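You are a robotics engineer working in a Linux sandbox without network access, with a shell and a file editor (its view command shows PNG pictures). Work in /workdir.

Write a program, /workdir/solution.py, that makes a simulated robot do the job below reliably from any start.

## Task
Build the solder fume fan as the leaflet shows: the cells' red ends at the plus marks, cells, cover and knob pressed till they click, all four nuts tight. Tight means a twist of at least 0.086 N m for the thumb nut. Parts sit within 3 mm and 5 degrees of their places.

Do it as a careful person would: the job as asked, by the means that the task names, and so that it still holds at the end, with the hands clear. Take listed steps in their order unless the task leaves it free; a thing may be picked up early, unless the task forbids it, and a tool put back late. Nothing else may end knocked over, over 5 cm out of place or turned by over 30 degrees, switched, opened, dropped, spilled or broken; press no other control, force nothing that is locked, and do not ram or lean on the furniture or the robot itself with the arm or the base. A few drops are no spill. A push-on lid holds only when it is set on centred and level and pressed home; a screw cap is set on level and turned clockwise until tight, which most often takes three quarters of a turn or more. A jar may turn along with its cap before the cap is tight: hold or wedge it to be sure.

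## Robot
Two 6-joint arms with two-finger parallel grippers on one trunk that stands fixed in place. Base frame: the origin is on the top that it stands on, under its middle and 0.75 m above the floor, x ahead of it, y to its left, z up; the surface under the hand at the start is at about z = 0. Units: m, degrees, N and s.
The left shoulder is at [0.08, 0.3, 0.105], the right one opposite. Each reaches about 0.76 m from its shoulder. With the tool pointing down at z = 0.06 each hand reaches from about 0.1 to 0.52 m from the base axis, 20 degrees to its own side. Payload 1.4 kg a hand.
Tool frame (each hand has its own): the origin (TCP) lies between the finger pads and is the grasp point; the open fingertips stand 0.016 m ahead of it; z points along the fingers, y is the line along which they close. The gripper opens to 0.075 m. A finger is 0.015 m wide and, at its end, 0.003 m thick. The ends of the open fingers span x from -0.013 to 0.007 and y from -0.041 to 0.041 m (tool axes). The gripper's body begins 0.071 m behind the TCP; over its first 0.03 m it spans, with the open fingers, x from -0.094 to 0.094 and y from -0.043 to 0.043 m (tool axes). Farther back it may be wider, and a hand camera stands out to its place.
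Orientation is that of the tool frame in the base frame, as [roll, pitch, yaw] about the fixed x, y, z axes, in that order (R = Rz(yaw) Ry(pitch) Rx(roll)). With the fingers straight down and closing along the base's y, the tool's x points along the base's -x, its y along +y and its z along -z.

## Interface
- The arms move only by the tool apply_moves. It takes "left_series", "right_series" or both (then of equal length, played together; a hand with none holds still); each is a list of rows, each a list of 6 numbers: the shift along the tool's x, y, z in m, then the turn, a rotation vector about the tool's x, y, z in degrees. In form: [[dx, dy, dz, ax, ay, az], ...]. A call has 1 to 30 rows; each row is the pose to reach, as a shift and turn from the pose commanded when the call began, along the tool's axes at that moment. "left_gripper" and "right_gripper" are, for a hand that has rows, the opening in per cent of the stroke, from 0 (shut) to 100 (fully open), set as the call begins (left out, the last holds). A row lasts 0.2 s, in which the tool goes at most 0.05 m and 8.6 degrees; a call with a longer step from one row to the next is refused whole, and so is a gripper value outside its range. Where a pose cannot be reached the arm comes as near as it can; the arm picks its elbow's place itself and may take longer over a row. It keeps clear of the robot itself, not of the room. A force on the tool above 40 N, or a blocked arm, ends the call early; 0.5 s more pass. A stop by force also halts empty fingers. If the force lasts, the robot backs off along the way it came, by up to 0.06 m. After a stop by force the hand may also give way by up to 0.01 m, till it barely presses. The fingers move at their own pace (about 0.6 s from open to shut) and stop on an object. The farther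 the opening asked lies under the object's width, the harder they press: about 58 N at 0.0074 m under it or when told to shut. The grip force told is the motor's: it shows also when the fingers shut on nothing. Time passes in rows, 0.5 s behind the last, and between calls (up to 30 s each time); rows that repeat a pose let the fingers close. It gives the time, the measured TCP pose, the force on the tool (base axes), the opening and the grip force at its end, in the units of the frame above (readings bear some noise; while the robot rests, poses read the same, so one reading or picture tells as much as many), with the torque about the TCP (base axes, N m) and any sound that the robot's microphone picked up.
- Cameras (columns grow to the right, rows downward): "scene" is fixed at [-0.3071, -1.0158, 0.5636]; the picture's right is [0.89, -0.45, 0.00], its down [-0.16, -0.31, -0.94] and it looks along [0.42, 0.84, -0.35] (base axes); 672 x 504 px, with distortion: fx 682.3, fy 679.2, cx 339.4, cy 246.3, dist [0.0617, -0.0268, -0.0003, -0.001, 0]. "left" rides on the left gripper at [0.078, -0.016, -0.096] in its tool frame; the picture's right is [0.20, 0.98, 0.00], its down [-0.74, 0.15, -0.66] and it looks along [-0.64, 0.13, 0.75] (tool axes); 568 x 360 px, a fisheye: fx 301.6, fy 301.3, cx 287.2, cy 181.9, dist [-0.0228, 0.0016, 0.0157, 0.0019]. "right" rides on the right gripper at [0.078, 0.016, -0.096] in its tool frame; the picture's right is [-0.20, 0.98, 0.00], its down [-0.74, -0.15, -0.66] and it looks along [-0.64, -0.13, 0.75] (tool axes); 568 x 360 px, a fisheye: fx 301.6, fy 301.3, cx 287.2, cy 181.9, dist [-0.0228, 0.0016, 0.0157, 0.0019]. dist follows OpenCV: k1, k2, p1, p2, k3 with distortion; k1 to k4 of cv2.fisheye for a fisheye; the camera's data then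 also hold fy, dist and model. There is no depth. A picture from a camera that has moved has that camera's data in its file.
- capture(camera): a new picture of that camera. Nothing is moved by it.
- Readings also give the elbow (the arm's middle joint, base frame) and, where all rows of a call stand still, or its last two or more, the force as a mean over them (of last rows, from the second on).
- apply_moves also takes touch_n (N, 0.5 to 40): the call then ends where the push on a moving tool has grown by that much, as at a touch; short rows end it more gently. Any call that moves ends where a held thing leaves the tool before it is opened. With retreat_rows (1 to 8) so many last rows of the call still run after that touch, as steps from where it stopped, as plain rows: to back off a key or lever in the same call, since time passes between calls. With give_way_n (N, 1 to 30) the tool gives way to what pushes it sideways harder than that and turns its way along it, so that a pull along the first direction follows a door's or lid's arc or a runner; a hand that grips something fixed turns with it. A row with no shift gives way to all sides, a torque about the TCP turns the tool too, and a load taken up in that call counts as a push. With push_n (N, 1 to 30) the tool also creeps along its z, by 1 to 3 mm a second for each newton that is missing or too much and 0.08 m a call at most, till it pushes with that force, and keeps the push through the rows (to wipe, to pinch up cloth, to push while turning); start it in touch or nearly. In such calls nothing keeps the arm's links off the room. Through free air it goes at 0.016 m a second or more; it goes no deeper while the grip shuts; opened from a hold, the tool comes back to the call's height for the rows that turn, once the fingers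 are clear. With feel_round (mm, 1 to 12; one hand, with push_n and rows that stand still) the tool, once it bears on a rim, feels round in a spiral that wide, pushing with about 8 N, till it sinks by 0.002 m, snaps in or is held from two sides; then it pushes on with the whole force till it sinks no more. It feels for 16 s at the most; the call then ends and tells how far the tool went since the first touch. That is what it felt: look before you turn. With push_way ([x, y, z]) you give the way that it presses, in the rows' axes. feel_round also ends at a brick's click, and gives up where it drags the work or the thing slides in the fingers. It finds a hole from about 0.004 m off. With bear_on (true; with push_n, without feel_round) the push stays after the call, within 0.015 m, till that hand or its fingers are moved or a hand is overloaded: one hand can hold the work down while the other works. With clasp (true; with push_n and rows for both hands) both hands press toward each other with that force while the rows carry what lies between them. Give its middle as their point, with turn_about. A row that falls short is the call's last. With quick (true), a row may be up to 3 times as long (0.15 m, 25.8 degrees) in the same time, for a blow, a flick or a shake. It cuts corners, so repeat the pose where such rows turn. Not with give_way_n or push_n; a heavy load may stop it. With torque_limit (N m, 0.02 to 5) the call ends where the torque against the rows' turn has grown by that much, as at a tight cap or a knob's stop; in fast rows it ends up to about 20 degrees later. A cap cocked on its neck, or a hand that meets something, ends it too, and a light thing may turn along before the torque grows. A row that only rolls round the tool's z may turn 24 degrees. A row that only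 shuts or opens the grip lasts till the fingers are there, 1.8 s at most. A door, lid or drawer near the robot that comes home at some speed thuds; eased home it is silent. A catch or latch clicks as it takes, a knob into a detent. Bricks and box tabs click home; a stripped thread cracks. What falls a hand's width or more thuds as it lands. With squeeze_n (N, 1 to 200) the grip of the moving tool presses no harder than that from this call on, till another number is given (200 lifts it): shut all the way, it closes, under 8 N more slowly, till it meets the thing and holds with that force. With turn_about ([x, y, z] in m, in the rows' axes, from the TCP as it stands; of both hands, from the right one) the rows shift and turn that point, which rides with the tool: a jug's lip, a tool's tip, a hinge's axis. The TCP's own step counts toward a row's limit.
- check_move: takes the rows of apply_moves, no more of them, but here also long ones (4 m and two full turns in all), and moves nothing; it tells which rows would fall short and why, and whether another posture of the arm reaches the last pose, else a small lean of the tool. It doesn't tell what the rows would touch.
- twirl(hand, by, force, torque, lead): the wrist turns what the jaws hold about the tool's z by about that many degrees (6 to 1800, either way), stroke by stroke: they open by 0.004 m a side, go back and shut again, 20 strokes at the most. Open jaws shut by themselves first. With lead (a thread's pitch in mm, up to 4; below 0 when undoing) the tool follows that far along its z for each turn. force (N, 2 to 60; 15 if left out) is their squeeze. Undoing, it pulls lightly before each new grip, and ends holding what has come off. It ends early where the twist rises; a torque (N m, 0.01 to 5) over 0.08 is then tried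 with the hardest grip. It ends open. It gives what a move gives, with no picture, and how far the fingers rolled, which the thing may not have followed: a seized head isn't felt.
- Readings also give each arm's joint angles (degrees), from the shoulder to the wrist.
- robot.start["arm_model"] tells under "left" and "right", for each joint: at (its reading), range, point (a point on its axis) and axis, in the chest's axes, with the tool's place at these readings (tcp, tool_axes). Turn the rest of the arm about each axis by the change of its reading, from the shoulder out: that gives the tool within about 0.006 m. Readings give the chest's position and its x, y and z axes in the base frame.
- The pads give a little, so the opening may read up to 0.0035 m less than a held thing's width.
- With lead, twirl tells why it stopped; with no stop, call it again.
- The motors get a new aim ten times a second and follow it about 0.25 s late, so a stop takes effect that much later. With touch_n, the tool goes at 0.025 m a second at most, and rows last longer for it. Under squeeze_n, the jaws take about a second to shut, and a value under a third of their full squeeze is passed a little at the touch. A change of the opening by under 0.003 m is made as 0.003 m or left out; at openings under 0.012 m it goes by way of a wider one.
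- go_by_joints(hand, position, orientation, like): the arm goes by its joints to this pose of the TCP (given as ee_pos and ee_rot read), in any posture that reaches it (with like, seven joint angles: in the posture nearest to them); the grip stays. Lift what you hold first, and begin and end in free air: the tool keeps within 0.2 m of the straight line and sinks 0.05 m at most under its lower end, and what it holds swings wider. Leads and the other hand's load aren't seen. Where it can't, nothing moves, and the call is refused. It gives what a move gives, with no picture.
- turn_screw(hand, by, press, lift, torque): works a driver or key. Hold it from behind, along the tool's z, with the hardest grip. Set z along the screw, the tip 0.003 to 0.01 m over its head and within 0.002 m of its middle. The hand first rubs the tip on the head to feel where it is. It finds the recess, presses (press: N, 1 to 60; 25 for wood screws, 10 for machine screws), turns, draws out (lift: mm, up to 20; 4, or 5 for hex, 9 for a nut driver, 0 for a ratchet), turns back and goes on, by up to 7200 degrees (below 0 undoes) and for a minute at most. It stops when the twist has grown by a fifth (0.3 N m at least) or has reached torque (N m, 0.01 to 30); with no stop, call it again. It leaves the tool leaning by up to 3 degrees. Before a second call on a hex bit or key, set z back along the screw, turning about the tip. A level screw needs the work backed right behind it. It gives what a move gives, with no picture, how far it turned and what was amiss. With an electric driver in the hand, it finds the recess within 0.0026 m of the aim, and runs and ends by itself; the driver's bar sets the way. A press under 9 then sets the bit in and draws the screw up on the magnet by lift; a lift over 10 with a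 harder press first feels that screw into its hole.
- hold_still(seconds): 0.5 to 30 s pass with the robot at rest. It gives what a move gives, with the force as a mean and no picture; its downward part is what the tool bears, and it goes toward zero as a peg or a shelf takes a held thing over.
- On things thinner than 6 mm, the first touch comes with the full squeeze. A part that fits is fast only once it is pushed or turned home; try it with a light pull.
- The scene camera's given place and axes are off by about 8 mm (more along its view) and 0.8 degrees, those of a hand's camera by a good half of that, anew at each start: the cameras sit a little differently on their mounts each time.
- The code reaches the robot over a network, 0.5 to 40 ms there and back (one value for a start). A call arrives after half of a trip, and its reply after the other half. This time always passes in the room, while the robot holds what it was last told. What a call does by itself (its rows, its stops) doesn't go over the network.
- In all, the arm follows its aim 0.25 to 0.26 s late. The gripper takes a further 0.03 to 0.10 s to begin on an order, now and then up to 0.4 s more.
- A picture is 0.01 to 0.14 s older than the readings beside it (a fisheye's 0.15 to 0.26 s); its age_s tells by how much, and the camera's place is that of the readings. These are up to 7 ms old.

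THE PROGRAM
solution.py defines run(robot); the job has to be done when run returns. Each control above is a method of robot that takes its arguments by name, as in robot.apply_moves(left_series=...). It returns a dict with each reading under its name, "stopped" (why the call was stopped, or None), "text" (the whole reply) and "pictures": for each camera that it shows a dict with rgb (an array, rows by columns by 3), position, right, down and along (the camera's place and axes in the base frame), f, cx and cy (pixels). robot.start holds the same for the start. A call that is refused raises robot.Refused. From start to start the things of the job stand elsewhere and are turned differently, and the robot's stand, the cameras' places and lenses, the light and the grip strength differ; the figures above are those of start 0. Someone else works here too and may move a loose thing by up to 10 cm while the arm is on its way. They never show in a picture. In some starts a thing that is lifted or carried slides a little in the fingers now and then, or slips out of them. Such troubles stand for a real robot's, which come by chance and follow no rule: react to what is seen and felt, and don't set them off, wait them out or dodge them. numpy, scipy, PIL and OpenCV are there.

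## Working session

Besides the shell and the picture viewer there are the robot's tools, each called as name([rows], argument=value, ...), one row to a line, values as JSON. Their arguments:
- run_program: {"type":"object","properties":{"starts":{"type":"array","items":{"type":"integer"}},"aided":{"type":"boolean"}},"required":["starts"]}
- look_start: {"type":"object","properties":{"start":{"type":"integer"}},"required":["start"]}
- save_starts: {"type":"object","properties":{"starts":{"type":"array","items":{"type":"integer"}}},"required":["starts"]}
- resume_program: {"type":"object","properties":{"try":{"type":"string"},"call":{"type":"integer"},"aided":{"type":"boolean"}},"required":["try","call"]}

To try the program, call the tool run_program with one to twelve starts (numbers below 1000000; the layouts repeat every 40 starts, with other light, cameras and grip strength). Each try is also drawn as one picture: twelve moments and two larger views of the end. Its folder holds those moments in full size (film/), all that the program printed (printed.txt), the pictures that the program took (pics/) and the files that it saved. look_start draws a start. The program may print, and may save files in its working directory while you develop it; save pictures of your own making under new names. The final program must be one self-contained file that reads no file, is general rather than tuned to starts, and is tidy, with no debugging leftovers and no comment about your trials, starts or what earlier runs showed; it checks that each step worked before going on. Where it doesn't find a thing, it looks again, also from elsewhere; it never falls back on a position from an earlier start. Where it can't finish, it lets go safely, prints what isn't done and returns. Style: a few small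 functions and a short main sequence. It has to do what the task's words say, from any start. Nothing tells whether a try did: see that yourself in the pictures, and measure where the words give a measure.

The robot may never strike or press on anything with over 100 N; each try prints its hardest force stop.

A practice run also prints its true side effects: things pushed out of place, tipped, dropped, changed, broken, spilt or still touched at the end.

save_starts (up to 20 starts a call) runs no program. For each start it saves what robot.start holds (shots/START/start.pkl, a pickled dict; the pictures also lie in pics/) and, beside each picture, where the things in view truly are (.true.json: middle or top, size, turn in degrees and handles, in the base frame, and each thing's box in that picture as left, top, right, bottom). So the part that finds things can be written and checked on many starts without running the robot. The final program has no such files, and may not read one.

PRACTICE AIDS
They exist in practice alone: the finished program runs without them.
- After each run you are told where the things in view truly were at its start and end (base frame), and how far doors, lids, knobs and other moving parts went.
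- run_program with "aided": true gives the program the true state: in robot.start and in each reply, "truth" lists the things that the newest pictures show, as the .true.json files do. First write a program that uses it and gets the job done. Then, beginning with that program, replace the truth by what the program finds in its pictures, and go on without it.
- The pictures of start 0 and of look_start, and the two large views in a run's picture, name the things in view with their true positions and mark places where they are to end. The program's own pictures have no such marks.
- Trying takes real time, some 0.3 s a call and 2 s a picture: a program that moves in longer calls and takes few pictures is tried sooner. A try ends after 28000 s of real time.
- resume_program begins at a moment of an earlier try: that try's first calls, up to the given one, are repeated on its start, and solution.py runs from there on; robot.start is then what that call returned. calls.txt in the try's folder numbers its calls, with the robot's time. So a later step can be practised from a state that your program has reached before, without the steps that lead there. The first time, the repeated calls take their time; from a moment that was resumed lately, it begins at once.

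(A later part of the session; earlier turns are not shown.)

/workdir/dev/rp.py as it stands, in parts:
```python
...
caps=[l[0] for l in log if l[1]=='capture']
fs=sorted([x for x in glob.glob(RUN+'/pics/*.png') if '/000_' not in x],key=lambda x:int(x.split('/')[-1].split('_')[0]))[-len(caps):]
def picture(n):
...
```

run_program(starts=[432,433,434,435,436,437,438,439,440,441,442,443])

```text
start 432: the program ran to its end; ended at 1307 s after 676 calls; force stops 0; side effects: none; picture: runs/039_start432/film.png
truly, at the start (base frame, m): fume fan base middle [0.144, -0.086, 0.037], turned 61.0 degrees; rubber spacer middle [0.211, 0.034, 0.005], turned 100.0 degrees; rubber spacer middle [0.323, -0.081, 0.005], turned -113.0 degrees; rubber spacer middle [0.417, -0.249, 0.005], turned 23.0 degrees; square fan middle [0.458, 0.119, 0.013], turned -85.0 degrees; filter frame middle [0.442, -0.046, 0.006], turned 27.0 degrees; carbon filter middle [0.268, 0.053, 0.005], turned -142.0 degrees; fan guard middle [0.365, 0.073, 0.016], turned -90.0 degrees; round cell middle [0.3, 0.213, 0.009], turned 174.0 degrees; round cell middle [0.384, 0.171, 0.014], turned 90.0 degrees; thumb nut middle [0.185, 0.122, 0.006], turned 142.0 degrees; thumb nut middle [0.191, 0.187, 0.006], turned -82.0 degrees; thumb nut middle [0.272, -0.008, 0.006], turned -77.0 degrees; cell cover middle [0.349, -0.161, 0.012], turned -113.0 degrees; speed knob middle [0.473, -0.127, 0.008], turned -49.0 degrees; blue arcade button middle [0.409, 0.303, 0.016], turned -90.0 degrees
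truly, at the end (base frame, m): fume fan base middle [0.145, -0.084, 0.037], turned 63.0 degrees; rubber spacer middle [0.123, -0.054, 0.02], turned 78.0 degrees; rubber spacer middle [0.168, -0.076, 0.02], turned -54.0 degrees; square fan middle [0.157, -0.042, 0.037], turned -117.0 degrees; filter frame middle [0.157, -0.042, 0.056], turned -27.0 degrees; carbon filter middle [0.157, -0.043, 0.057], turned -117.0 degrees; fan guard middle [0.157, -0.042, 0.064], turned -117.0 degrees; thumb nut middle [0.191, -0.032, 0.073], turned 137.0 degrees; thumb nut middle [0.168, -0.076, 0.073], turned 141.0 degrees; thumb nut middle [0.124, -0.053, 0.073], turned -156.0 degrees; thumb nut middle [0.147, -0.009, 0.073], turned -110.0 degrees; cell cover middle [0.12, -0.116, 0.028], turned -117.0 degrees; speed knob middle [0.177, -0.096, 0.026], turned -168.0 degrees; arcade stick case middle [0.277, 0.365, 0.042], turned -90.0 degrees; green t-shirt middle [0.326, -0.345, 0.024], its own corners (two of the hem, then the upper outer ends) [[0.319, -0.315, 0.001], [0.307, -0.337, 0.001], [0.35, -0.394, 0.001], [0.246, -0.328, 0.007]], the middle of its top edge [0.387, -0.344, 0.01], 23% lying open; yellow arcade button middle [0.409, 0.361, 0.016], turned 95.0 degrees
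The fume fan is built.

start 433: the program ran to its end; ended at 1302 s after 661 calls; force stops 0; side effects: none; picture: runs/039_start433/film.png
truly, at the start (base frame, m): fume fan base middle [0.242, 0.004, 0.037], turned 68.0 degrees; rubber spacer middle [0.338, -0.091, 0.005], turned -106.0 degrees; rubber spacer middle [0.244, -0.13, 0.005], turned -18.0 degrees; rubber spacer middle [0.12, 0.095, 0.005], turned 71.0 degrees; rubber spacer middle [0.416, -0.172, 0.005], turned 58.0 degrees; square fan middle [0.464, 0.089, 0.013], turned -95.0 degrees; filter frame middle [0.452, -0.244, 0.006], turned -76.0 degrees; carbon filter middle [0.162, -0.193, 0.005], turned 126.0 degrees; fan guard middle [0.372, 0.068, 0.016], turned -94.0 degrees; round cell middle [0.359, 0.167, 0.014], turned -94.0 degrees; round cell middle [0.397, 0.164, 0.014], turned 86.0 degrees; thumb nut middle [0.128, 0.213, 0.006], turned -9.0 degrees; thumb nut middle [0.217, 0.193, 0.006], turned -155.0 degrees; thumb nut middle [0.27, 0.179, 0.006], turned 42.0 degrees; thumb nut middle [0.172, 0.138, 0.006], turned -116.0 degrees; cell cover middle [0.425, -0.084, 0.012], turned -101.0 degrees
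truly, at the end (base frame, m): fume fan base middle [0.243, 0.005, 0.037], turned 68.0 degrees; rubber spacer middle [0.219, 0.033, 0.02], turned 16.0 degrees; rubber spacer middle [0.265, 0.014, 0.02], turned 91.0 degrees; rubber spacer middle [0.284, 0.061, 0.02], turned 131.0 degrees; square fan middle [0.251, 0.047, 0.037], turned 68.0 degrees; filter frame middle [0.251, 0.047, 0.056], turned -22.0 degrees; carbon filter middle [0.251, 0.046, 0.057], turned 158.0 degrees; fan guard middle [0.251, 0.047, 0.064], turned -111.0 degrees; thumb nut middle [0.284, 0.061, 0.073], turned -180.0 degrees; thumb nut middle [0.237, 0.08, 0.073], turned 164.0 degrees; thumb nut middle [0.265, 0.015, 0.073], turned -7.0 degrees; thumb nut middle [0.219, 0.033, 0.073], turned -173.0 degrees; cell cover middle [0.221, -0.029, 0.028], turned -112.0 degrees; speed knob middle [0.276, -0.004, 0.026], turned -124.0 degrees; arcade stick case middle [0.277, 0.365, 0.042], turned -90.0 degrees; green t-shirt middle [0.326, -0.345, 0.024], its own corners (two of the hem, then the upper outer ends) [[0.319, -0.315, 0.001], [0.307, -0.337, 0.001], [0.35, -0.394, 0.001], [0.246, -0.328, 0.007]], the middle of its top edge [0.387, -0.344, 0.01], 23% lying open
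Setback: the knob is not where it should be.
The fume fan is built.

start 434: the program ran to its end; ended at 1296 s after 665 calls; force stops 0; side effects: none; picture: runs/039_start434/film.png
truly, at the start (base frame, m): fume fan base middle [0.259, -0.008, 0.037], turned -86.0 degrees; rubber spacer middle [0.16, -0.087, 0.005], turned 60.0 degrees; rubber spacer middle [0.043, -0.082, 0.005], turned -3.0 degrees; rubber spacer middle [0.185, -0.214, 0.005], turned -123.0 degrees; rubber spacer middle [0.184, -0.128, 0.005], turned 79.0 degrees; square fan middle [0.461, 0.055, 0.013], turned 178.0 degrees; filter frame middle [0.456, -0.088, 0.006], turned 86.0 degrees; carbon filter middle [0.163, 0.044, 0.005], turned 172.0 degrees; fan guard middle [0.372, 0.061, 0.016], turned -93.0 degrees; round cell middle [0.359, 0.16, 0.014], turned -93.0 degrees; round cell middle [0.397, 0.158, 0.014], turned 87.0 degrees; thumb nut middle [0.178, 0.208, 0.006], turned -101.0 degrees; thumb nut middle [0.173, 0.113, 0.006], turned 25.0 degrees; thumb nut middle [0.285, 0.215, 0.006], turned 8.0 degrees; thumb nut middle [0.249, 0.155, 0.006], turned 32.0 degrees; cell cover middle [0.331, -0.167, 0.012], turned 76.0 degrees
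truly, at the end (base frame, m): fume fan base middle [0.259, -0.01, 0.037], turned -89.0 degrees; rubber spacer middle [0.294, -0.076, 0.02], turned 8.0 degrees; rubber spacer middle [0.244, -0.077, 0.02], turned -50.0 degrees; square fan middle [0.268, -0.052, 0.037], turned -179.0 degrees; filter frame middle [0.268, -0.052, 0.056], turned 91.0 degrees; carbon filter middle [0.268, -0.052, 0.057], turned -178.0 degrees; fan guard middle [0.268, -0.052, 0.064], turned -179.0 degrees; thumb nut middle [0.244, -0.078, 0.073], turned 143.0 degrees; thumb nut middle [0.294, -0.076, 0.073], turned -10.0 degrees; thumb nut middle [0.293, -0.026, 0.073], turned 22.0 degrees; thumb nut middle [0.243, -0.028, 0.073], turned -8.0 degrees; cell cover middle [0.266, 0.03, 0.028], turned 92.0 degrees; speed knob middle [0.226, -0.015, 0.026], turned 94.0 degrees; arcade stick case middle [0.277, 0.365, 0.042], turned -90.0 degrees; green t-shirt middle [0.326, -0.345, 0.024], its own corners (two of the hem, then the upper outer ends) [[0.319, -0.315, 0.001], [0.307, -0.337, 0.001], [0.35, -0.394, 0.001], [0.246, -0.328, 0.007]], the middle of its top edge [0.387, -0.344, 0.01], 23% lying open; yellow arcade button middle [0.409, 0.361, 0.016], turned 95.0 degrees
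The fume fan is built.

start 435: the program ran to its end; ended at 1329 s after 675 calls; force stops 0; side effects: none; picture: runs/039_start435/film.png
truly, at the start (base frame, m): fume fan base middle [0.174, 0.063, 0.037], turned -16.0 degrees; rubber spacer middle [0.095, -0.076, 0.005], turned 104.0 degrees; rubber spacer middle [0.383, 0.045, 0.005], turned 33.0 degrees; rubber spacer middle [0.13, 0.157, 0.005], turned -50.0 degrees; rubber spacer middle [0.261, -0.162, 0.005], turned 136.0 degrees; square fan middle [0.403, 0.133, 0.013], turned -17.0 degrees; filter frame middle [0.416, -0.06, 0.006], turned -69.0 degrees; carbon filter middle [0.224, -0.092, 0.005], turned 90.0 degrees; fan guard middle [0.315, 0.123, 0.016], turned -90.0 degrees; round cell middle [0.296, 0.221, 0.014], turned -90.0 degrees; round cell middle [0.334, 0.221, 0.014], turned 90.0 degrees; thumb nut middle [0.145, 0.269, 0.006], turned -15.0 degrees; thumb nut middle [0.18, 0.207, 0.006], turned 9.0 degrees; thumb nut middle [0.213, 0.156, 0.006], turned -77.0 degrees; thumb nut middle [0.25, 0.187, 0.006], turned 110.0 degrees; cell cover middle [0.325, -0.105, 0.012], turned -90.0 degrees
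truly, at the end (base frame, m): fume fan base middle [0.179, 0.064, 0.037], turned -17.0 degrees; rubber spacer middle [0.238, 0.028, 0.02], turned -84.0 degrees; rubber spacer middle [0.19, 0.043, 0.02], turned 50.0 degrees; square fan middle [0.221, 0.059, 0.037], turned 73.0 degrees; filter frame middle [0.221, 0.059, 0.056], turned -107.0 degrees; carbon filter middle [0.222, 0.059, 0.057], turned 163.0 degrees; fan guard middle [0.222, 0.059, 0.064], turned -107.0 degrees; thumb nut middle [0.238, 0.028, 0.073], turned 162.0 degrees; thumb nut middle [0.253, 0.076, 0.073], turned -72.0 degrees; thumb nut middle [0.205, 0.09, 0.073], turned -102.0 degrees; thumb nut middle [0.19, 0.043, 0.073], turned 42.0 degrees; cell cover middle [0.143, 0.083, 0.028], turned -17.0 degrees; speed knob middle [0.173, 0.03, 0.026], turned 153.0 degrees; arcade stick case middle [0.227, 0.415, 0.042], turned -90.0 degrees; green t-shirt middle [0.276, -0.295, 0.024], its own corners (two of the hem, then the upper outer ends) [[0.269, -0.265, 0.001], [0.257, -0.287, 0.001], [0.3, -0.344, 0.001], [0.196, -0.278, 0.007]], the middle of its top edge [0.337, -0.294, 0.01], 23% lying open; blue arcade button middle [0.359, 0.353, 0.016], turned -90.0 degrees
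Setback: the fingers did not get down round the nut.
The fume fan is built.

start 436: the program ran to its end; ended at 1776 s after 923 calls; force stops 0; side effects: none; picture: runs/039_start436/film.png
truly, at the start (base frame, m): fume fan base middle [0.243, -0.017, 0.037], turned -84.0 degrees; rubber spacer middle [0.089, -0.118, 0.005], turned -143.0 degrees; rubber spacer middle [0.144, 0.165, 0.005], turned 84.0 degrees; square fan middle [0.459, 0.108, 0.013], turned -90.0 degrees; filter frame middle [0.474, 0.03, 0.006], turned -92.0 degrees; carbon filter middle [0.143, -0.131, 0.005], turned 149.0 degrees; fan guard middle [0.355, 0.022, 0.016], turned -101.0 degrees; round cell middle [0.355, 0.122, 0.014], turned -101.0 degrees; round cell middle [0.392, 0.115, 0.014], turned 79.0 degrees; thumb nut middle [0.097, 0.158, 0.006], turned 132.0 degrees; thumb nut middle [0.147, 0.005, 0.006], turned -167.0 degrees; thumb nut middle [0.258, 0.195, 0.006], turned 140.0 degrees; thumb nut middle [0.205, 0.174, 0.006], turned -89.0 degrees; cell cover middle [0.406, -0.188, 0.012], turned -88.0 degrees; speed knob middle [0.338, -0.058, 0.008], turned 14.0 degrees; blue arcade button middle [0.409, 0.303, 0.016], turned -90.0 degrees
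truly, at the end (base frame, m): fume fan base middle [0.244, -0.017, 0.037], turned -84.0 degrees; rubber spacer middle [0.229, -0.036, 0.02], turned -163.0 degrees; rubber spacer middle [0.284, -0.08, 0.02], turned 159.0 degrees; rubber spacer middle [0.234, -0.084, 0.02], turned 84.0 degrees; square fan middle [0.256, -0.057, 0.037], turned -174.0 degrees; filter frame middle [0.256, -0.057, 0.056], turned -174.0 degrees; carbon filter middle [0.256, -0.057, 0.057], turned 96.0 degrees; fan guard middle [0.257, -0.057, 0.064], turned -174.0 degrees; thumb nut middle [0.234, -0.085, 0.073], turned 153.0 degrees; thumb nut middle [0.284, -0.08, 0.073], turned 128.0 degrees; thumb nut middle [0.279, -0.03, 0.073], turned 34.0 degrees; thumb nut middle [0.229, -0.035, 0.073], turned 147.0 degrees; cell cover middle [0.248, 0.024, 0.028], turned -84.0 degrees; speed knob middle [0.211, -0.024, 0.026], turned -154.0 degrees; arcade stick case middle [0.277, 0.365, 0.042], turned -90.0 degrees; green t-shirt middle [0.326, -0.345, 0.024], its own corners (two of the hem, then the upper outer ends) [[0.319, -0.315, 0.001], [0.307, -0.337, 0.001], [0.35, -0.394, 0.001], [0.246, -0.328, 0.007]], the middle of its top edge [0.387, -0.344, 0.01], 23% lying open
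Setback: the left hand was stopped (stopped in row 5 (left hand): the held thing left the tool; the commanded pose is now the measured one).
Setback: the cell is not where it should be.
Setback: the cell needs another grip.
Setback: the left hand was stopped (stopped in row 5 (left hand): the held thing left the tool; the commanded pose is now the measured one).
Setback: the fingers did not get down round the cell.
Setback: the spacer needs another grip.
The fume fan is built.

start 437: the program ran to its end; ended at 1475 s after 700 calls; force stops 0; side effects: none; picture: runs/039_start437/film.png
truly, at the start (base frame, m): fume fan base middle [0.251, 0.038, 0.037], turned -88.0 degrees; rubber spacer middle [0.072, 0.087, 0.005], turned -159.0 degrees; rubber spacer middle [0.457, -0.103, 0.005], turned -155.0 degrees; rubber spacer middle [0.45, -0.051, 0.005], turned -162.0 degrees; rubber spacer middle [0.146, 0.143, 0.005], turned -160.0 degrees; square fan middle [0.474, 0.14, 0.013], turned -104.0 degrees; filter frame middle [0.483, 0.039, 0.006], turned -100.0 degrees; carbon filter middle [0.225, -0.108, 0.005], turned -47.0 degrees; fan guard middle [0.376, 0.022, 0.016], turned -86.0 degrees; round cell middle [0.35, 0.119, 0.014], turned -86.0 degrees; round cell middle [0.388, 0.121, 0.014], turned 94.0 degrees; thumb nut middle [0.065, 0.125, 0.006], turned 30.0 degrees; thumb nut middle [0.219, 0.167, 0.006], turned -8.0 degrees; thumb nut middle [0.108, 0.22, 0.006], turned 81.0 degrees; thumb nut middle [0.29, 0.211, 0.006], turned -136.0 degrees; cell cover middle [0.393, -0.123, 0.012], turned -92.0 degrees
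truly, at the end (base frame, m): fume fan base middle [0.251, 0.036, 0.037], turned -88.0 degrees; rubber spacer middle [0.235, -0.031, 0.02], turned -143.0 degrees; rubber spacer middle [0.285, -0.03, 0.02], turned 173.0 degrees; square fan middle [0.26, -0.005, 0.037], turned -178.0 degrees; filter frame middle [0.26, -0.006, 0.056], turned -179.0 degrees; carbon filter middle [0.261, -0.005, 0.057], turned -89.0 degrees; fan guard middle [0.26, -0.005, 0.064], turned -89.0 degrees; thumb nut middle [0.234, 0.019, 0.073], turned -19.0 degrees; thumb nut middle [0.284, 0.02, 0.073], turned -137.0 degrees; thumb nut middle [0.236, -0.031, 0.073], turned -120.0 degrees; thumb nut middle [0.286, -0.03, 0.073], turned 156.0 degrees; cell cover middle [0.258, 0.076, 0.028], turned -88.0 degrees; speed knob middle [0.217, 0.031, 0.026], turned 83.0 degrees; arcade stick case middle [0.277, 0.415, 0.042], turned -90.0 degrees; green t-shirt middle [0.326, -0.295, 0.024], its own corners (two of the hem, then the upper outer ends) [[0.319, -0.265, 0.001], [0.307, -0.287, 0.001], [0.35, -0.344, 0.001], [0.246, -0.278, 0.007]], the middle of its top edge [0.387, -0.294, 0.01], 23% lying open; blue arcade button middle [0.409, 0.353, 0.016], turned -90.0 degrees
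Setback: the cell needs another grip.
The fume fan is built.

start 438: the program ran to its end; ended at 1277 s after 628 calls; force stops 0; side effects: none; picture: runs/039_start438/film.png
truly, at the start (base frame, m): fume fan base middle [0.201, 0.009, 0.037], turned -82.0 degrees; rubber spacer middle [0.07, -0.046, 0.005], turned 102.0 degrees; rubber spacer middle [0.315, -0.133, 0.005], turned -45.0 degrees; rubber spacer middle [0.109, 0.013, 0.005], turned -161.0 degrees; rubber spacer middle [0.233, -0.203, 0.005], turned 73.0 degrees; square fan middle [0.421, 0.125, 0.013], turned -73.0 degrees; filter frame middle [0.418, 0.018, 0.006], turned 18.0 degrees; carbon filter middle [0.318, -0.07, 0.005], turned -85.0 degrees; fan guard middle [0.331, 0.048, 0.016], turned -90.0 degrees; round cell middle [0.312, 0.147, 0.014], turned -90.0 degrees; round cell middle [0.35, 0.146, 0.014], turned 90.0 degrees; thumb nut middle [0.034, 0.087, 0.006], turned 87.0 degrees; thumb nut middle [0.078, 0.068, 0.006], turned 111.0 degrees; thumb nut middle [0.082, 0.123, 0.006], turned 155.0 degrees; thumb nut middle [0.124, 0.134, 0.006], turned 121.0 degrees; cell cover middle [0.394, -0.181, 0.012], turned -21.0 degrees
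truly, at the end (base frame, m): fume fan base middle [0.202, 0.009, 0.037], turned -82.0 degrees; rubber spacer middle [0.195, -0.06, 0.02], turned 130.0 degrees; rubber spacer middle [0.187, -0.01, 0.02], turned -106.0 degrees; rubber spacer middle [0.244, -0.053, 0.02], turned 102.0 degrees; square fan middle [0.215, -0.032, 0.037], turned -82.0 degrees; filter frame middle [0.216, -0.032, 0.056], turned 8.0 degrees; carbon filter middle [0.215, -0.031, 0.057], turned -82.0 degrees; fan guard middle [0.216, -0.032, 0.064], turned -172.0 degrees; thumb nut middle [0.244, -0.053, 0.073], turned -28.0 degrees; thumb nut middle [0.187, -0.01, 0.073], turned 43.0 degrees; thumb nut middle [0.237, -0.003, 0.073], turned 122.0 degrees; thumb nut middle [0.194, -0.06, 0.073], turned 132.0 degrees; cell cover middle [0.204, 0.049, 0.028], turned 98.0 degrees; speed knob middle [0.169, 0.0, 0.026], turned -162.0 degrees; green t-shirt middle [0.276, -0.345, 0.024], its own corners (two of the hem, then the upper outer ends) [[0.269, -0.315, 0.001], [0.257, -0.337, 0.001], [0.3, -0.394, 0.001], [0.196, -0.328, 0.007]], the middle of its top edge [0.337, -0.344, 0.01], 23% lying open; arcade stick case middle [0.227, 0.365, 0.042], turned -90.0 degrees
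The fume fan is built.

start 439: the program ran to its end; ended at 1440 s after 733 calls; force stops 0; side effects: none; picture: runs/039_start439/film.png
truly, at the start (base frame, m): fume fan base middle [0.21, 0.058, 0.037], turned -89.0 degrees; rubber spacer middle [0.151, -0.054, 0.005], turned -75.0 degrees; rubber spacer middle [0.354, -0.201, 0.005], turned -98.0 degrees; rubber spacer middle [0.299, -0.069, 0.005], turned 152.0 degrees; rubber spacer middle [0.353, -0.097, 0.005], turned -150.0 degrees; square fan middle [0.408, 0.121, 0.013], turned -68.0 degrees; filter frame middle [0.411, -0.012, 0.006], turned 22.0 degrees; carbon filter middle [0.307, 0.045, 0.005], turned -147.0 degrees; fan guard middle [0.315, 0.123, 0.016], turned -90.0 degrees; round cell middle [0.243, 0.238, 0.009], turned -93.0 degrees; round cell middle [0.334, 0.221, 0.014], turned 90.0 degrees; thumb nut middle [-0.032, 0.112, 0.006], turned -48.0 degrees; thumb nut middle [0.131, 0.149, 0.006], turned -56.0 degrees; cell cover middle [0.232, -0.093, 0.012], turned 114.0 degrees; speed knob middle [0.306, -0.007, 0.008], turned 8.0 degrees; dust disc middle [0.422, 0.311, 0.014], turned -90.0 degrees
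truly, at the end (base frame, m): fume fan base middle [0.211, 0.057, 0.037], turned -88.0 degrees; rubber spacer middle [0.195, 0.04, 0.02], turned -69.0 degrees; rubber spacer middle [0.196, -0.01, 0.02], turned -10.0 degrees; rubber spacer middle [0.246, -0.009, 0.02], turned 173.0 degrees; square fan middle [0.221, 0.016, 0.037], turned -88.0 degrees; filter frame middle [0.221, 0.016, 0.056], turned 2.0 degrees; carbon filter middle [0.221, 0.016, 0.057], turned -88.0 degrees; fan guard middle [0.221, 0.015, 0.064], turned -178.0 degrees; thumb nut middle [0.246, -0.009, 0.073], turned -81.0 degrees; thumb nut middle [0.245, 0.041, 0.073], turned -85.0 degrees; thumb nut middle [0.196, -0.01, 0.073], turned 26.0 degrees; thumb nut middle [0.195, 0.04, 0.073], turned 111.0 degrees; cell cover middle [0.218, 0.097, 0.028], turned 92.0 degrees; speed knob middle [0.177, 0.052, 0.026], turned -107.0 degrees; arcade stick case middle [0.227, 0.415, 0.042], turned -90.0 degrees; green t-shirt middle [0.276, -0.295, 0.024], its own corners (two of the hem, then the upper outer ends) [[0.269, -0.265, 0.001], [0.257, -0.287, 0.001], [0.3, -0.344, 0.001], [0.196, -0.278, 0.007]], the middle of its top edge [0.337, -0.294, 0.01], 23% lying open
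Setback: the cell is not where it should be.
Setback: no way leads to a pose.
The fume fan is built.

start 440: the program ran to its end; ended at 1415 s after 693 calls; force stops 0; side effects: none; picture: runs/039_start440/film.png
truly, at the start (base frame, m): fume fan base middle [0.19, -0.067, 0.037], turned -170.0 degrees; rubber spacer middle [0.224, 0.082, 0.005], turned 175.0 degrees; rubber spacer middle [0.174, 0.088, 0.005], turned 149.0 degrees; rubber spacer middle [0.181, 0.051, 0.005], turned 111.0 degrees; rubber spacer middle [0.32, -0.083, 0.005], turned 92.0 degrees; square fan middle [0.465, 0.112, 0.013], turned -55.0 degrees; filter frame middle [0.471, -0.158, 0.006], turned -156.0 degrees; carbon filter middle [0.042, -0.099, 0.005], turned -76.0 degrees; fan guard middle [0.368, 0.022, 0.016], turned -92.0 degrees; round cell middle [0.352, 0.121, 0.014], turned -92.0 degrees; round cell middle [0.39, 0.12, 0.014], turned 88.0 degrees; thumb nut middle [0.135, 0.119, 0.006], turned 124.0 degrees; thumb nut middle [0.123, 0.021, 0.006], turned -149.0 degrees; thumb nut middle [0.195, 0.136, 0.006], turned -33.0 degrees; thumb nut middle [0.273, 0.154, 0.006], turned 137.0 degrees; cell cover middle [0.34, -0.17, 0.012], turned -139.0 degrees
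truly, at the end (base frame, m): fume fan base middle [0.188, -0.069, 0.037], turned -170.0 degrees; rubber spacer middle [0.128, -0.113, 0.02], turned 165.0 degrees; rubber spacer middle [0.177, -0.105, 0.02], turned -58.0 degrees; rubber spacer middle [0.119, -0.064, 0.02], turned -131.0 degrees; square fan middle [0.148, -0.085, 0.037], turned -80.0 degrees; filter frame middle [0.148, -0.084, 0.056], turned -170.0 degrees; carbon filter middle [0.149, -0.085, 0.057], turned 10.0 degrees; fan guard middle [0.148, -0.085, 0.064], turned -170.0 degrees; thumb nut middle [0.168, -0.055, 0.073], turned 83.0 degrees; thumb nut middle [0.128, -0.113, 0.073], turned 140.0 degrees; thumb nut middle [0.119, -0.064, 0.073], turned -100.0 degrees; thumb nut middle [0.177, -0.104, 0.073], turned 64.0 degrees; cell cover middle [0.229, -0.07, 0.028], turned -170.0 degrees; speed knob middle [0.178, -0.036, 0.026], turned -52.0 degrees; arcade stick case middle [0.277, 0.365, 0.042], turned -90.0 degrees; green t-shirt middle [0.326, -0.345, 0.024], its own corners (two of the hem, then the upper outer ends) [[0.319, -0.315, 0.001], [0.307, -0.337, 0.001], [0.35, -0.394, 0.001], [0.246, -0.328, 0.007]], the middle of its top edge [0.387, -0.344, 0.01], 23% lying open
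Setback: the right hand was stopped (stopped in row 6 (right hand): the held thing left the tool; the commanded pose is now the measured one).
Setback: the spacer does not show between the fingers.
Setback: the spacer is not where it should be.
The fume fan is built.

start 441: the program ran to its end; ended at 1341 s after 680 calls; force stops 0; side effects: none; picture: runs/039_start441/film.png
truly, at the start (base frame, m): fume fan base middle [0.255, -0.033, 0.037], turned 0.0 degrees; rubber spacer middle [0.469, -0.137, 0.005], turned -125.0 degrees; rubber spacer middle [0.097, 0.002, 0.005], turned 139.0 degrees; rubber spacer middle [0.097, -0.047, 0.005], turned 54.0 degrees; rubber spacer middle [0.049, -0.109, 0.005], turned 71.0 degrees; square fan middle [0.474, 0.077, 0.013], turned -57.0 degrees; filter frame middle [0.457, -0.029, 0.006], turned 17.0 degrees; carbon filter middle [0.392, -0.165, 0.005], turned -65.0 degrees; fan guard middle [0.365, 0.073, 0.016], turned -90.0 degrees; round cell middle [0.346, 0.171, 0.014], turned -90.0 degrees; round cell middle [0.254, 0.142, 0.009], turned -87.0 degrees; thumb nut middle [0.142, 0.25, 0.006], turned 16.0 degrees; thumb nut middle [0.243, 0.2, 0.006], turned 173.0 degrees; thumb nut middle [0.134, 0.185, 0.006], turned 23.0 degrees; thumb nut middle [0.194, 0.08, 0.006], turned -44.0 degrees; cell cover middle [0.295, -0.164, 0.012], turned -75.0 degrees
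truly, at the end (base frame, m): fume fan base middle [0.255, -0.033, 0.037], turned -2.0 degrees; rubber spacer middle [0.323, -0.003, 0.02], turned 118.0 degrees; rubber spacer middle [0.321, -0.052, 0.02], turned -26.0 degrees; square fan middle [0.296, -0.026, 0.037], turned -2.0 degrees; filter frame middle [0.296, -0.027, 0.056], turned 88.0 degrees; carbon filter middle [0.296, -0.027, 0.057], turned -2.0 degrees; fan guard middle [0.297, -0.027, 0.064], turned 178.0 degrees; thumb nut middle [0.321, -0.053, 0.073], turned -95.0 degrees; thumb nut middle [0.273, -0.001, 0.073], turned 100.0 degrees; thumb nut middle [0.271, -0.051, 0.073], turned 32.0 degrees; thumb nut middle [0.323, -0.003, 0.073], turned -87.0 degrees; cell cover middle [0.215, -0.024, 0.028], turned 178.0 degrees; speed knob middle [0.257, -0.067, 0.026], turned -179.0 degrees; arcade stick case middle [0.277, 0.365, 0.042], turned -90.0 degrees; green t-shirt middle [0.326, -0.345, 0.024], its own corners (two of the hem, then the upper outer ends) [[0.319, -0.315, 0.001], [0.307, -0.337, 0.001], [0.35, -0.394, 0.001], [0.246, -0.328, 0.007]], the middle of its top edge [0.387, -0.344, 0.01], 23% lying open; yellow arcade button middle [0.409, 0.361, 0.016], turned 95.0 degrees
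Setback: the spacer is not where it should be.
The fume fan is built.

start 442: the program ran to its end; ended at 1387 s after 713 calls; force stops 0; side effects: none; picture: runs/039_start442/film.png
truly, at the start (base frame, m): fume fan base middle [0.266, -0.012, 0.037], turned -94.0 degrees; rubber spacer middle [0.456, -0.051, 0.005], turned -135.0 degrees; rubber spacer middle [0.145, -0.124, 0.005], turned -117.0 degrees; rubber spacer middle [0.165, 0.061, 0.005], turned 25.0 degrees; rubber spacer middle [0.377, -0.09, 0.005], turned -40.0 degrees; square fan middle [0.474, 0.105, 0.013], turned -61.0 degrees; filter frame middle [0.374, -0.017, 0.006], turned 20.0 degrees; carbon filter middle [0.061, -0.164, 0.005], turned 129.0 degrees; fan guard middle [0.365, 0.073, 0.016], turned -90.0 degrees; round cell middle [0.298, 0.19, 0.009], turned -53.0 degrees; round cell middle [0.384, 0.171, 0.014], turned 90.0 degrees; thumb nut middle [0.111, 0.169, 0.006], turned 130.0 degrees; thumb nut middle [0.209, 0.135, 0.006], turned -149.0 degrees; thumb nut middle [0.2, 0.173, 0.006], turned 87.0 degrees; thumb nut middle [0.282, 0.127, 0.006], turned -101.0 degrees; cell cover middle [0.348, -0.167, 0.012], turned -63.0 degrees
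truly, at the end (base frame, m): fume fan base middle [0.268, -0.016, 0.037], turned -94.0 degrees; rubber spacer middle [0.246, -0.081, 0.02], turned -143.0 degrees; rubber spacer middle [0.3, -0.036, 0.02], turned -162.0 degrees; rubber spacer middle [0.296, -0.085, 0.02], turned -36.0 degrees; rubber spacer middle [0.25, -0.032, 0.02], turned -116.0 degrees; square fan middle [0.273, -0.059, 0.037], turned -94.0 degrees; filter frame middle [0.273, -0.059, 0.056], turned 86.0 degrees; carbon filter middle [0.274, -0.058, 0.057], turned 176.0 degrees; fan guard middle [0.273, -0.059, 0.064], turned 176.0 degrees; thumb nut middle [0.3, -0.035, 0.073], turned 2.0 degrees; thumb nut middle [0.246, -0.082, 0.073], turned 126.0 degrees; thumb nut middle [0.25, -0.032, 0.073], turned 95.0 degrees; thumb nut middle [0.296, -0.085, 0.073], turned -170.0 degrees; cell cover middle [0.279, 0.023, 0.028], turned -94.0 degrees; speed knob middle [0.234, -0.018, 0.026], turned 159.0 degrees; arcade stick case middle [0.277, 0.365, 0.042], turned -90.0 degrees
Setback: the filter needs another grip.
The fume fan is built.

start 443: the program ran to its end; ended at 1367 s after 699 calls; force stops 0; side effects: none; picture: runs/039_start443/film.png
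truly, at the start (base frame, m): fume fan base middle [0.251, -0.008, 0.037], turned -94.0 degrees; rubber spacer middle [0.374, -0.25, 0.005], turned -174.0 degrees; rubber spacer middle [0.454, -0.167, 0.005], turned 37.0 degrees; rubber spacer middle [0.15, 0.024, 0.005], turned 106.0 degrees; rubber spacer middle [0.378, -0.09, 0.005], turned -16.0 degrees; square fan middle [0.467, 0.094, 0.013], turned -78.0 degrees; filter frame middle [0.469, -0.017, 0.006], turned -86.0 degrees; carbon filter middle [0.152, -0.033, 0.005], turned -3.0 degrees; fan guard middle [0.373, 0.04, 0.016], turned -87.0 degrees; round cell middle [0.349, 0.136, 0.014], turned -87.0 degrees; round cell middle [0.387, 0.138, 0.014], turned 93.0 degrees; thumb nut middle [0.251, 0.207, 0.006], turned 124.0 degrees; thumb nut middle [0.094, 0.044, 0.006], turned 108.0 degrees; thumb nut middle [0.226, 0.103, 0.006], turned -85.0 degrees; thumb nut middle [0.169, 0.149, 0.006], turned -143.0 degrees; cell cover middle [0.294, -0.173, 0.012], turned -86.0 degrees
truly, at the end (base frame, m): fume fan base middle [0.251, -0.008, 0.037], turned -95.0 degrees; rubber spacer middle [0.228, -0.073, 0.02], turned -74.0 degrees; rubber spacer middle [0.233, -0.023, 0.02], turned -105.0 degrees; rubber spacer middle [0.278, -0.078, 0.02], turned -57.0 degrees; square fan middle [0.255, -0.051, 0.037], turned -96.0 degrees; filter frame middle [0.255, -0.05, 0.056], turned -5.0 degrees; fan guard middle [0.255, -0.051, 0.064], turned 175.0 degrees; thumb nut middle [0.228, -0.073, 0.073], turned -176.0 degrees; thumb nut middle [0.278, -0.078, 0.073], turned 20.0 degrees; thumb nut middle [0.233, -0.024, 0.073], turned -139.0 degrees; thumb nut middle [0.282, -0.028, 0.073], turned 124.0 degrees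; cell cover middle [0.263, 0.031, 0.028], turned -95.0 degrees; speed knob middle [0.217, -0.009, 0.026], turned -4.0 degrees; arcade stick case middle [0.277, 0.365, 0.042], turned -90.0 degrees; green t-shirt middle [0.33, -0.346, 0.022], its own corners (two of the hem, then the upper outer ends) [[0.32, -0.315, 0.001], [0.308, -0.337, 0.001], [0.349, -0.394, 0.001], [0.245, -0.326, 0.007]], the middle of its top edge [0.389, -0.348, 0.01], 24% lying open; yellow arcade button middle [0.409, 0.361, 0.016], turned 95.0 degrees
Setback: the fingers did not get hold of the spacer.
Setback: the spacer is not where it should be.
The fume fan is built.
```

View /workdir/runs/039_start443/film.png

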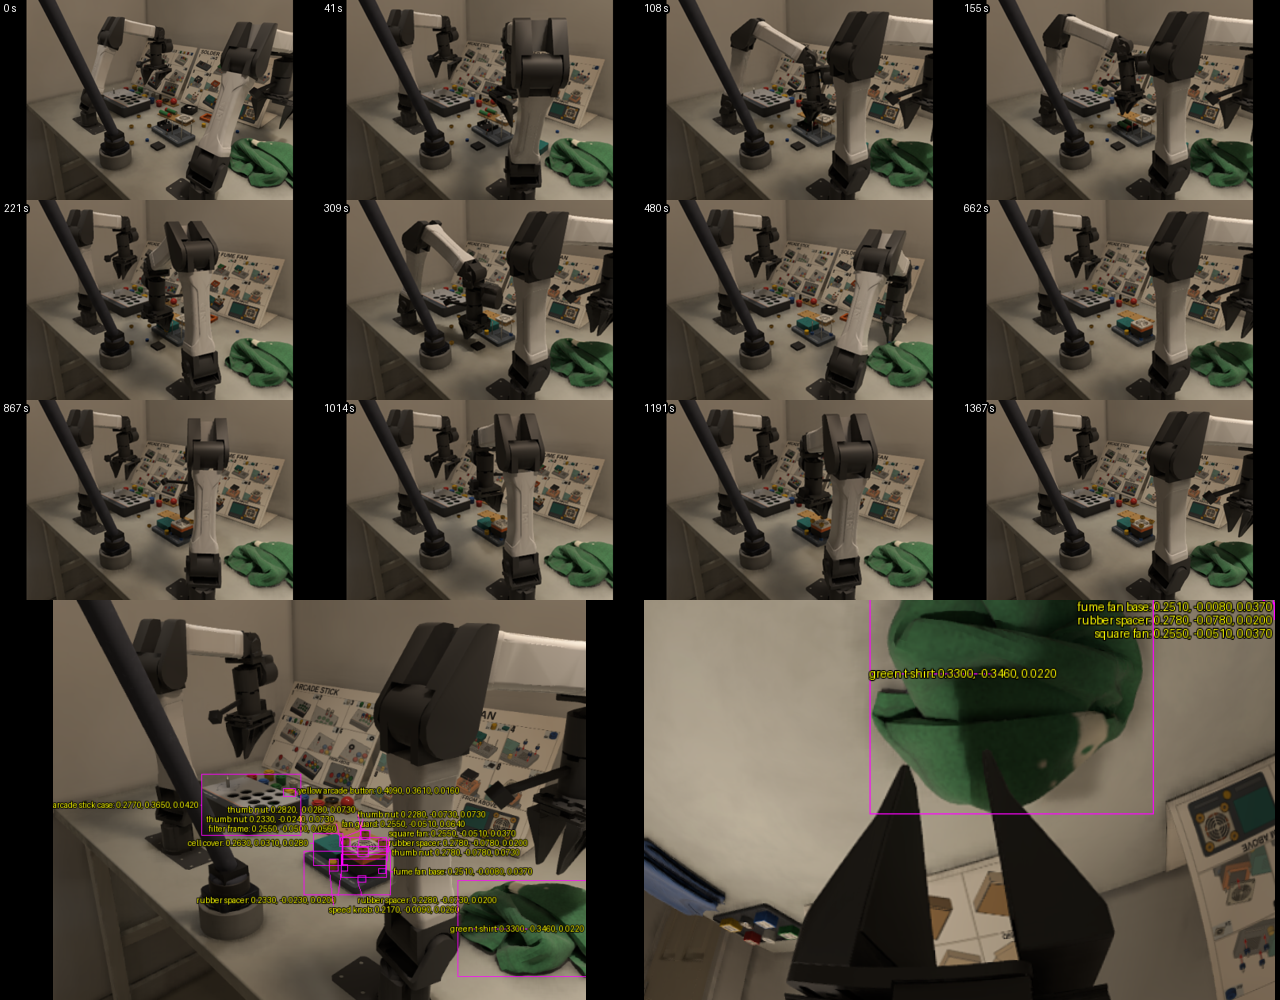

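```bash
cd /workdir; ls runs/039_start443 runs/039_start443/film; ls runs/039_start443/pics | wc -l; ls runs/039_start443/pics | tail -5; head -5 runs/039_start443/calls.txt | cut -c1-300; cat dev/calls.py dev/pv.py dev/zoom.py
```

```text
runs/039_start443:
calls.txt
film
film.png
pics
printed.txt
solution.py

runs/039_start443/film:
00_0s.png
01_41s.png
02_108s.png
03_155s.png
04_221s.png
05_309s.png
06_480s.png
07_662s.png
08_867s.png
09_1014s.png
10_1191s.png
11_1367s.png
426
741_right.png
748_right.json
748_right.png
750_right.json
750_right.png
1 1.0 s apply_moves
2 2.9 s apply_moves
3 3.0 s capture
4 5.4 s apply_moves
5 5.4 s capture
import sys,pickle,numpy as np
log=pickle.load(open('/workdir/runs/%s/calls.pkl'%sys.argv[1],'rb'))
for l in log[int(sys.argv[2])-1:int(sys.argv[3])]:
    r=l[3];side='left' if 'left_series' in l[2] or l[2].get('camera')=='left' else 'right'
    print(l[0],l[1],side,len(l[2].get(side+'_series',[])),r.get('t'),r.get(side+'_ee_pos'),r.get(side+'_ee_rot'),r.get(side+'_joint angles'),{k:v for k,v in r.items() if 'reach' in k or k=='stopped' and v})
"""pv.py run n1 n2 ...: pictures, turned upright and brightened"""
from load import *
run='/workdir/runs/'+sys.argv[1];ims=[];crop=os.environ.get('CROP','1')
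for n in map(int,sys.argv[2:]):
    im=pic_of(run,n)['rgb'][::-1,::-1,::-1];im=(255*np.clip(im/210.,0,1)**.6).astype(np.uint8)
    if crop=='1': im=cv2.resize(im[40:270,130:440],None,fx=1.6,fy=1.6,interpolation=cv2.INTER_CUBIC)
    im=np.ascontiguousarray(im);cv2.putText(im,str(n),(4,16),0,.6,(0,0,255),2);ims.append(im)
tile(ims,min(3 if crop=='1' else 2,len(ims)))
import load
from load import *
ims=[]
for a in sys.argv[1:]:
    run,n=a.split(':');im=pic_of('/workdir/runs/'+run,int(n))['rgb'][::-1,::-1,::-1];im=(255*np.clip(im/210.,0,1)**.6).astype(np.uint8)
    c=cv2.resize(im[150:240,225:335],None,fx=3.3,fy=3.3,interpolation=cv2.INTER_CUBIC);cv2.putText(c,a[4:],(3,15),0,.5,(0,0,255),1);ims.append(c)
while len(ims)%4: ims.append(ims[0]*0)
cv2.imwrite('/workdir/tmp/a.png',np.vstack([np.hstack(ims[k:k+4]) for k in range(0,len(ims),4)]))
```

```bash
cd /workdir/runs/039_start443; ls pics/*.png | sed 's/.*\///' | awk 'NR%1==0' | tr '\n' ' ' | cut -c1-3200; echo; grep capture calls.txt | awk '$2>560 && $2<720 {printf "%s(%s) ", $1,$2}'; cat pics/750_right.json | cut -c1-400
```

```text
000_left.png 000_right.png 000_scene.png 003_left.png 006_left.png 008_left.png 010_left.png 013_left.png 015_left.png 018_left.png 020_left.png 025_right.png 028_right.png 030_right.png 032_right.png 035_right.png 037_right.png 040_right.png 042_right.png 047_left.png 049_left.png 051_left.png 054_left.png 059_left.png 061_left.png 071_left.png 076_left.png 078_left.png 080_left.png 082_left.png 089_left.png 091_left.png 101_left.png 106_right.png 108_right.png 110_right.png 112_right.png 117_right.png 119_right.png 131_right.png 134_right.png 136_right.png 139_right.png 141_right.png 145_right.png 148_right.png 150_right.png 160_right.png 164_right.png 166_right.png 168_right.png 170_right.png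 174_right.png 177_right.png 179_right.png 181_right.png 183_right.png 192_right.png 197_left.png 199_left.png 201_left.png 206_left.png 211_left.png 213_left.png 222_left.png 226_right.png 229_right.png 231_right.png 233_right.png 237_right.png 239_right.png 248_right.png 251_right.png 255_left.png 258_right.png 260_right.png 263_right.png 266_left.png 269_right.png 273_left.png 278_right.png 280_right.png 283_right.png 285_right.png 287_right.png 289_right.png 291_right.png 296_right.png 299_right.png 302_right.png 304_right.png 306_right.png 309_right.png 314_right.png 316_right.png 324_right.png 329_left.png 331_left.png 333_left.png 335_left.png 339_left.png 341_left.png 343_left.png 345_left.png 353_left.png 357_right.png 359_right.png 361_right.png 363_right.png 368_right.png 370_right.png 372_right.png 378_right.png 381_right.png 383_right.png 385_right.png 387_right.png 392_right.png 394_right.png 396_right.png 401_right.png 405_left.png 407_left.png 409_left.png 411_left.png 413_left.png 418_left.png 420_left.png 422_left.png 424_left.png 426_left.png 432_left.png 437_right.png 439_right.png 441_right.png 443_right.png 447_right.png 449_right.png 458_right.png 460_right.png 464_right.png 468_right.png 473_right.png 477_right.png 481_right.png 485_right.png 490_right.png 494_right.png 498_right.png 506_right.png 508_right.png 510_right.png 512_right.png 514_right.png 518_right.png 520_right.png 528_right.png 530_right.png 535_right.png 539_right.png 543_right.png 547_right.png 552_right.png 556_right.png 560_right.png 564_right.png 569_right.png 576_right.png 578_right.png 580_right.png 582_right.png 586_right.png 588_right.png 590_right.png 599_right.png 601_right.png 605_right.png 609_right.png 613_right.png 617_right.png 622_right.png 626_right.png 630_right.png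 634_right.png 638_right.png 647_left.png 649_left.png 651_left.png 653_left.png 657_left.png 659_left.png 661_left.png 663_left.png 665_left.png 674_right.png 676_right.png 680_right.png 684_right.png 688_right.png 692_right.png 697_right.png 701_right.png 705_right.png 709_right.png 713_right.png 720_right.png 722_right.png 730_right.png 732_right.png 739_right.png 741_right.png 748_right.png 750_right.png 

327(563.7) 329(566.8) 331(569.5) 337(577.8) 340(582.7) 342(584.9) 344(586.7) 346(588.6) 350(593.7) 352(596.7) 354(599.4) 359(605.6) 363(615.5) 365(617.5) 367(618.8) 369(620.4) 371(622.2) 375(629.3) 377(632.4) 379(635.2) 381(637.9) 383(640.6) 389(648.5) 393(666.8) 395(668.9) 397(670.8) 399(672.6) 403(678.5) 405(681.5) 413(700.5) 415(703.0) 419(714.3) {"position": [0.308, -0.1005, 0.181], "right": [-0.3036, -0.9527, 0.011], "down": [-0.7017, 0.2314, 0.6738], "along": [-0.6445, 0.1968, -0.7387], "f": 301.6, "cx": 287.2, "cy": 181.9, "fy": 301.3, "dist": [-0.0228, 0.0016, 0.0157, 0.0019], "model": "fisheye", "age_s": 0.199}
```

```bash
cd /workdir; cat > dev/mont.py <<'EOF'
"""mont.py run first last [cols]: the program's pictures, upright and brightened"""
import sys,glob,os,cv2,numpy as np
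run='/workdir/runs/'+sys.argv[1]; a,b=int(sys.argv[2]),int(sys.argv[3]); cols=int(sys.argv[4]) if len(sys.argv)>4 else 4
ims=[]
for p in sorted(glob.glob(run+'/pics/*.png'),key=lambda p:int(os.path.basename(p).split('_')[0])):
    n=int(os.path.basename(p).split('_')[0])
    if a<=n<=b and 'scene' not in p:
        im=cv2.imread(p)[::-1,::-1]; im=(255*np.clip(im/210.,0,1)**.6).astype(np.uint8)
        im=np.ascontiguousarray(im[30:290,110:460]); cv2.putText(im,os.path.basename(p)[:-4],(4,16),0,.6,(0,0,255),2); ims.append(im)
while len(ims)%cols: ims.append(ims[0]*0)
cv2.imwrite('/workdir/tmp/a.png',np.vstack([np.hstack(ims[k:k+cols]) for k in range(0,len(ims),cols)]))
EOF
python dev/mont.py 039_start443 385 432
```

```text
(no output)
```

View /workdir/tmp/a.png

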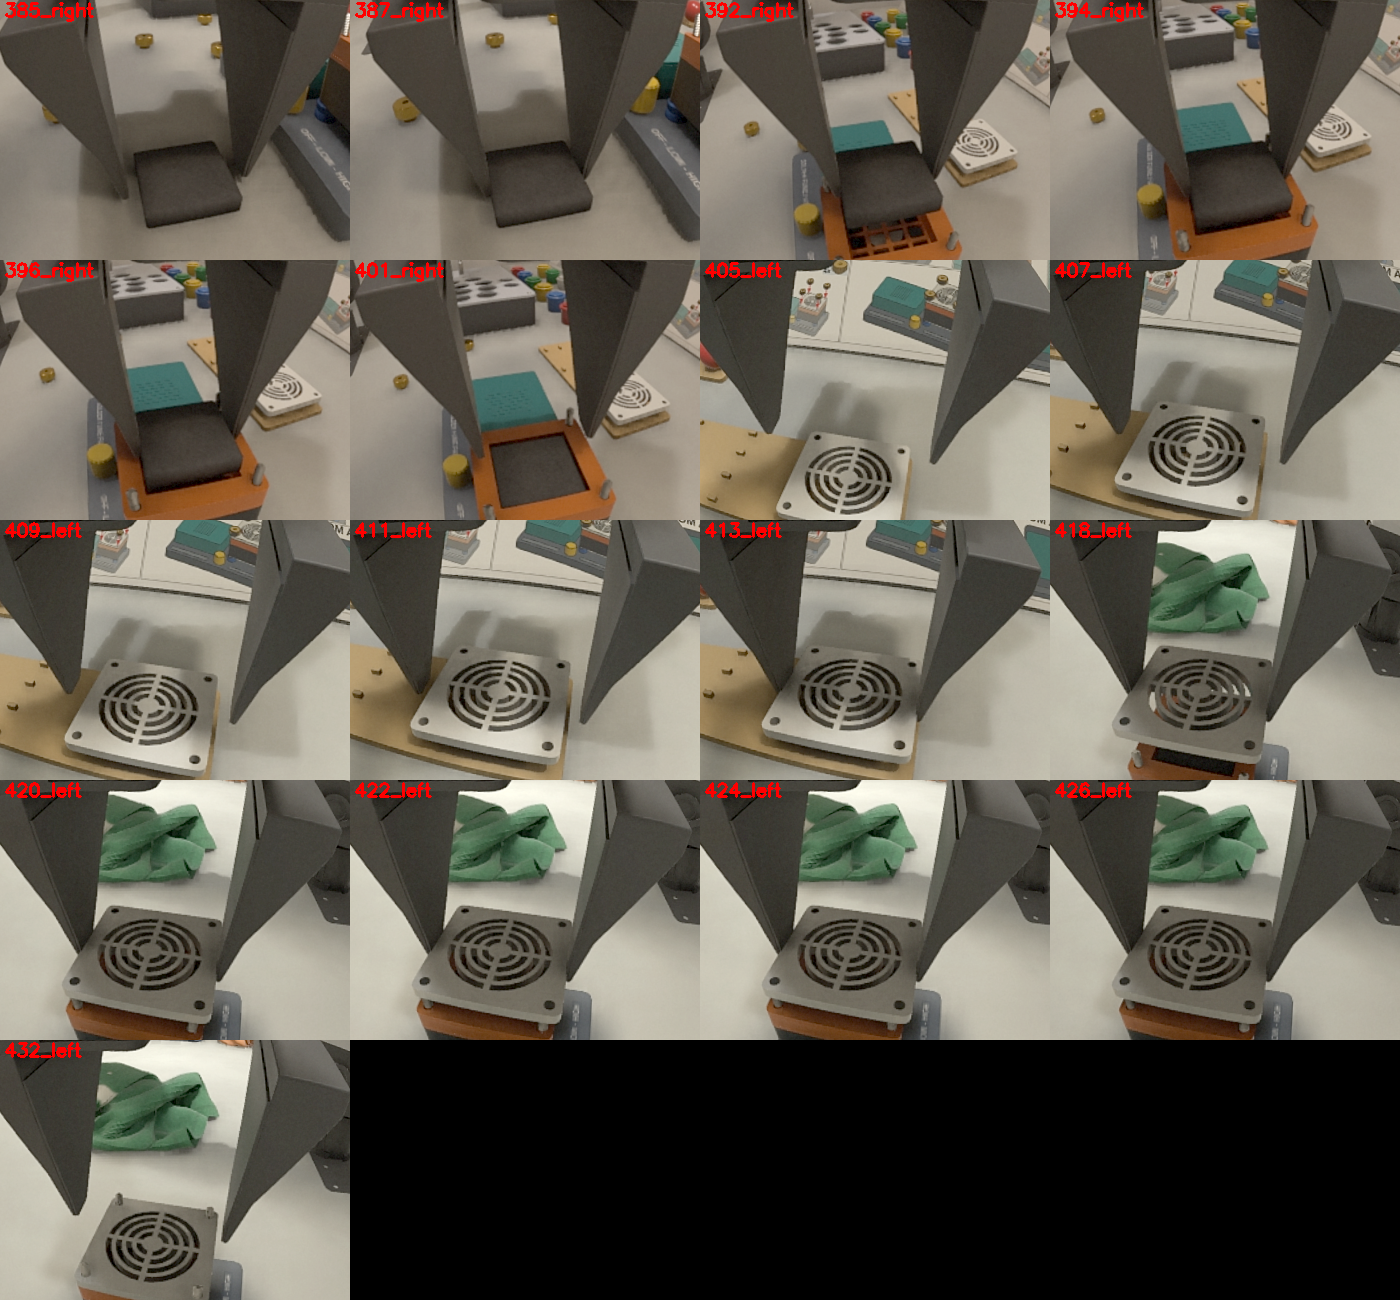

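```bash
cd /workdir; cat > dev/cellpics.py <<'EOF'
import sys,glob,os,cv2,numpy as np
ims=[]
for run in sorted(glob.glob('/workdir/runs/%s_start*'%sys.argv[1])):
    ps=[p for p in sorted(glob.glob(run+'/pics/*.png'),key=lambda p:int(os.path.basename(p).split('_')[0])) if 'scene' not in p][20:]
    for k,p in enumerate(ps):
        im=cv2.imread(p)[::-1,::-1]
        hsv=cv2.cvtColor(np.ascontiguousarray(im[150:290,220:350]),cv2.COLOR_BGR2HSV)
        if ((hsv[...,0]>80)&(hsv[...,0]<100)&(hsv[...,1]>90)).mean()>0.3: break
    p=ps[k-1]
    im=cv2.imread(p)[::-1,::-1]; im=(255*np.clip(im/210.,0,1)**.6).astype(np.uint8)
    im=np.ascontiguousarray(im[100:360,110:460]); cv2.putText(im,run[-3:]+' '+os.path.basename(p)[:-4],(4,16),0,.6,(0,0,255),2); ims.append(im)
while len(ims)%4: ims.append(ims[0]*0)
cv2.imwrite('/workdir/tmp/a.png',np.vstack([np.hstack(ims[k:k+4]) for k in range(0,len(ims),4)]))
EOF
python dev/cellpics.py 039
```

```text
(no output)
```

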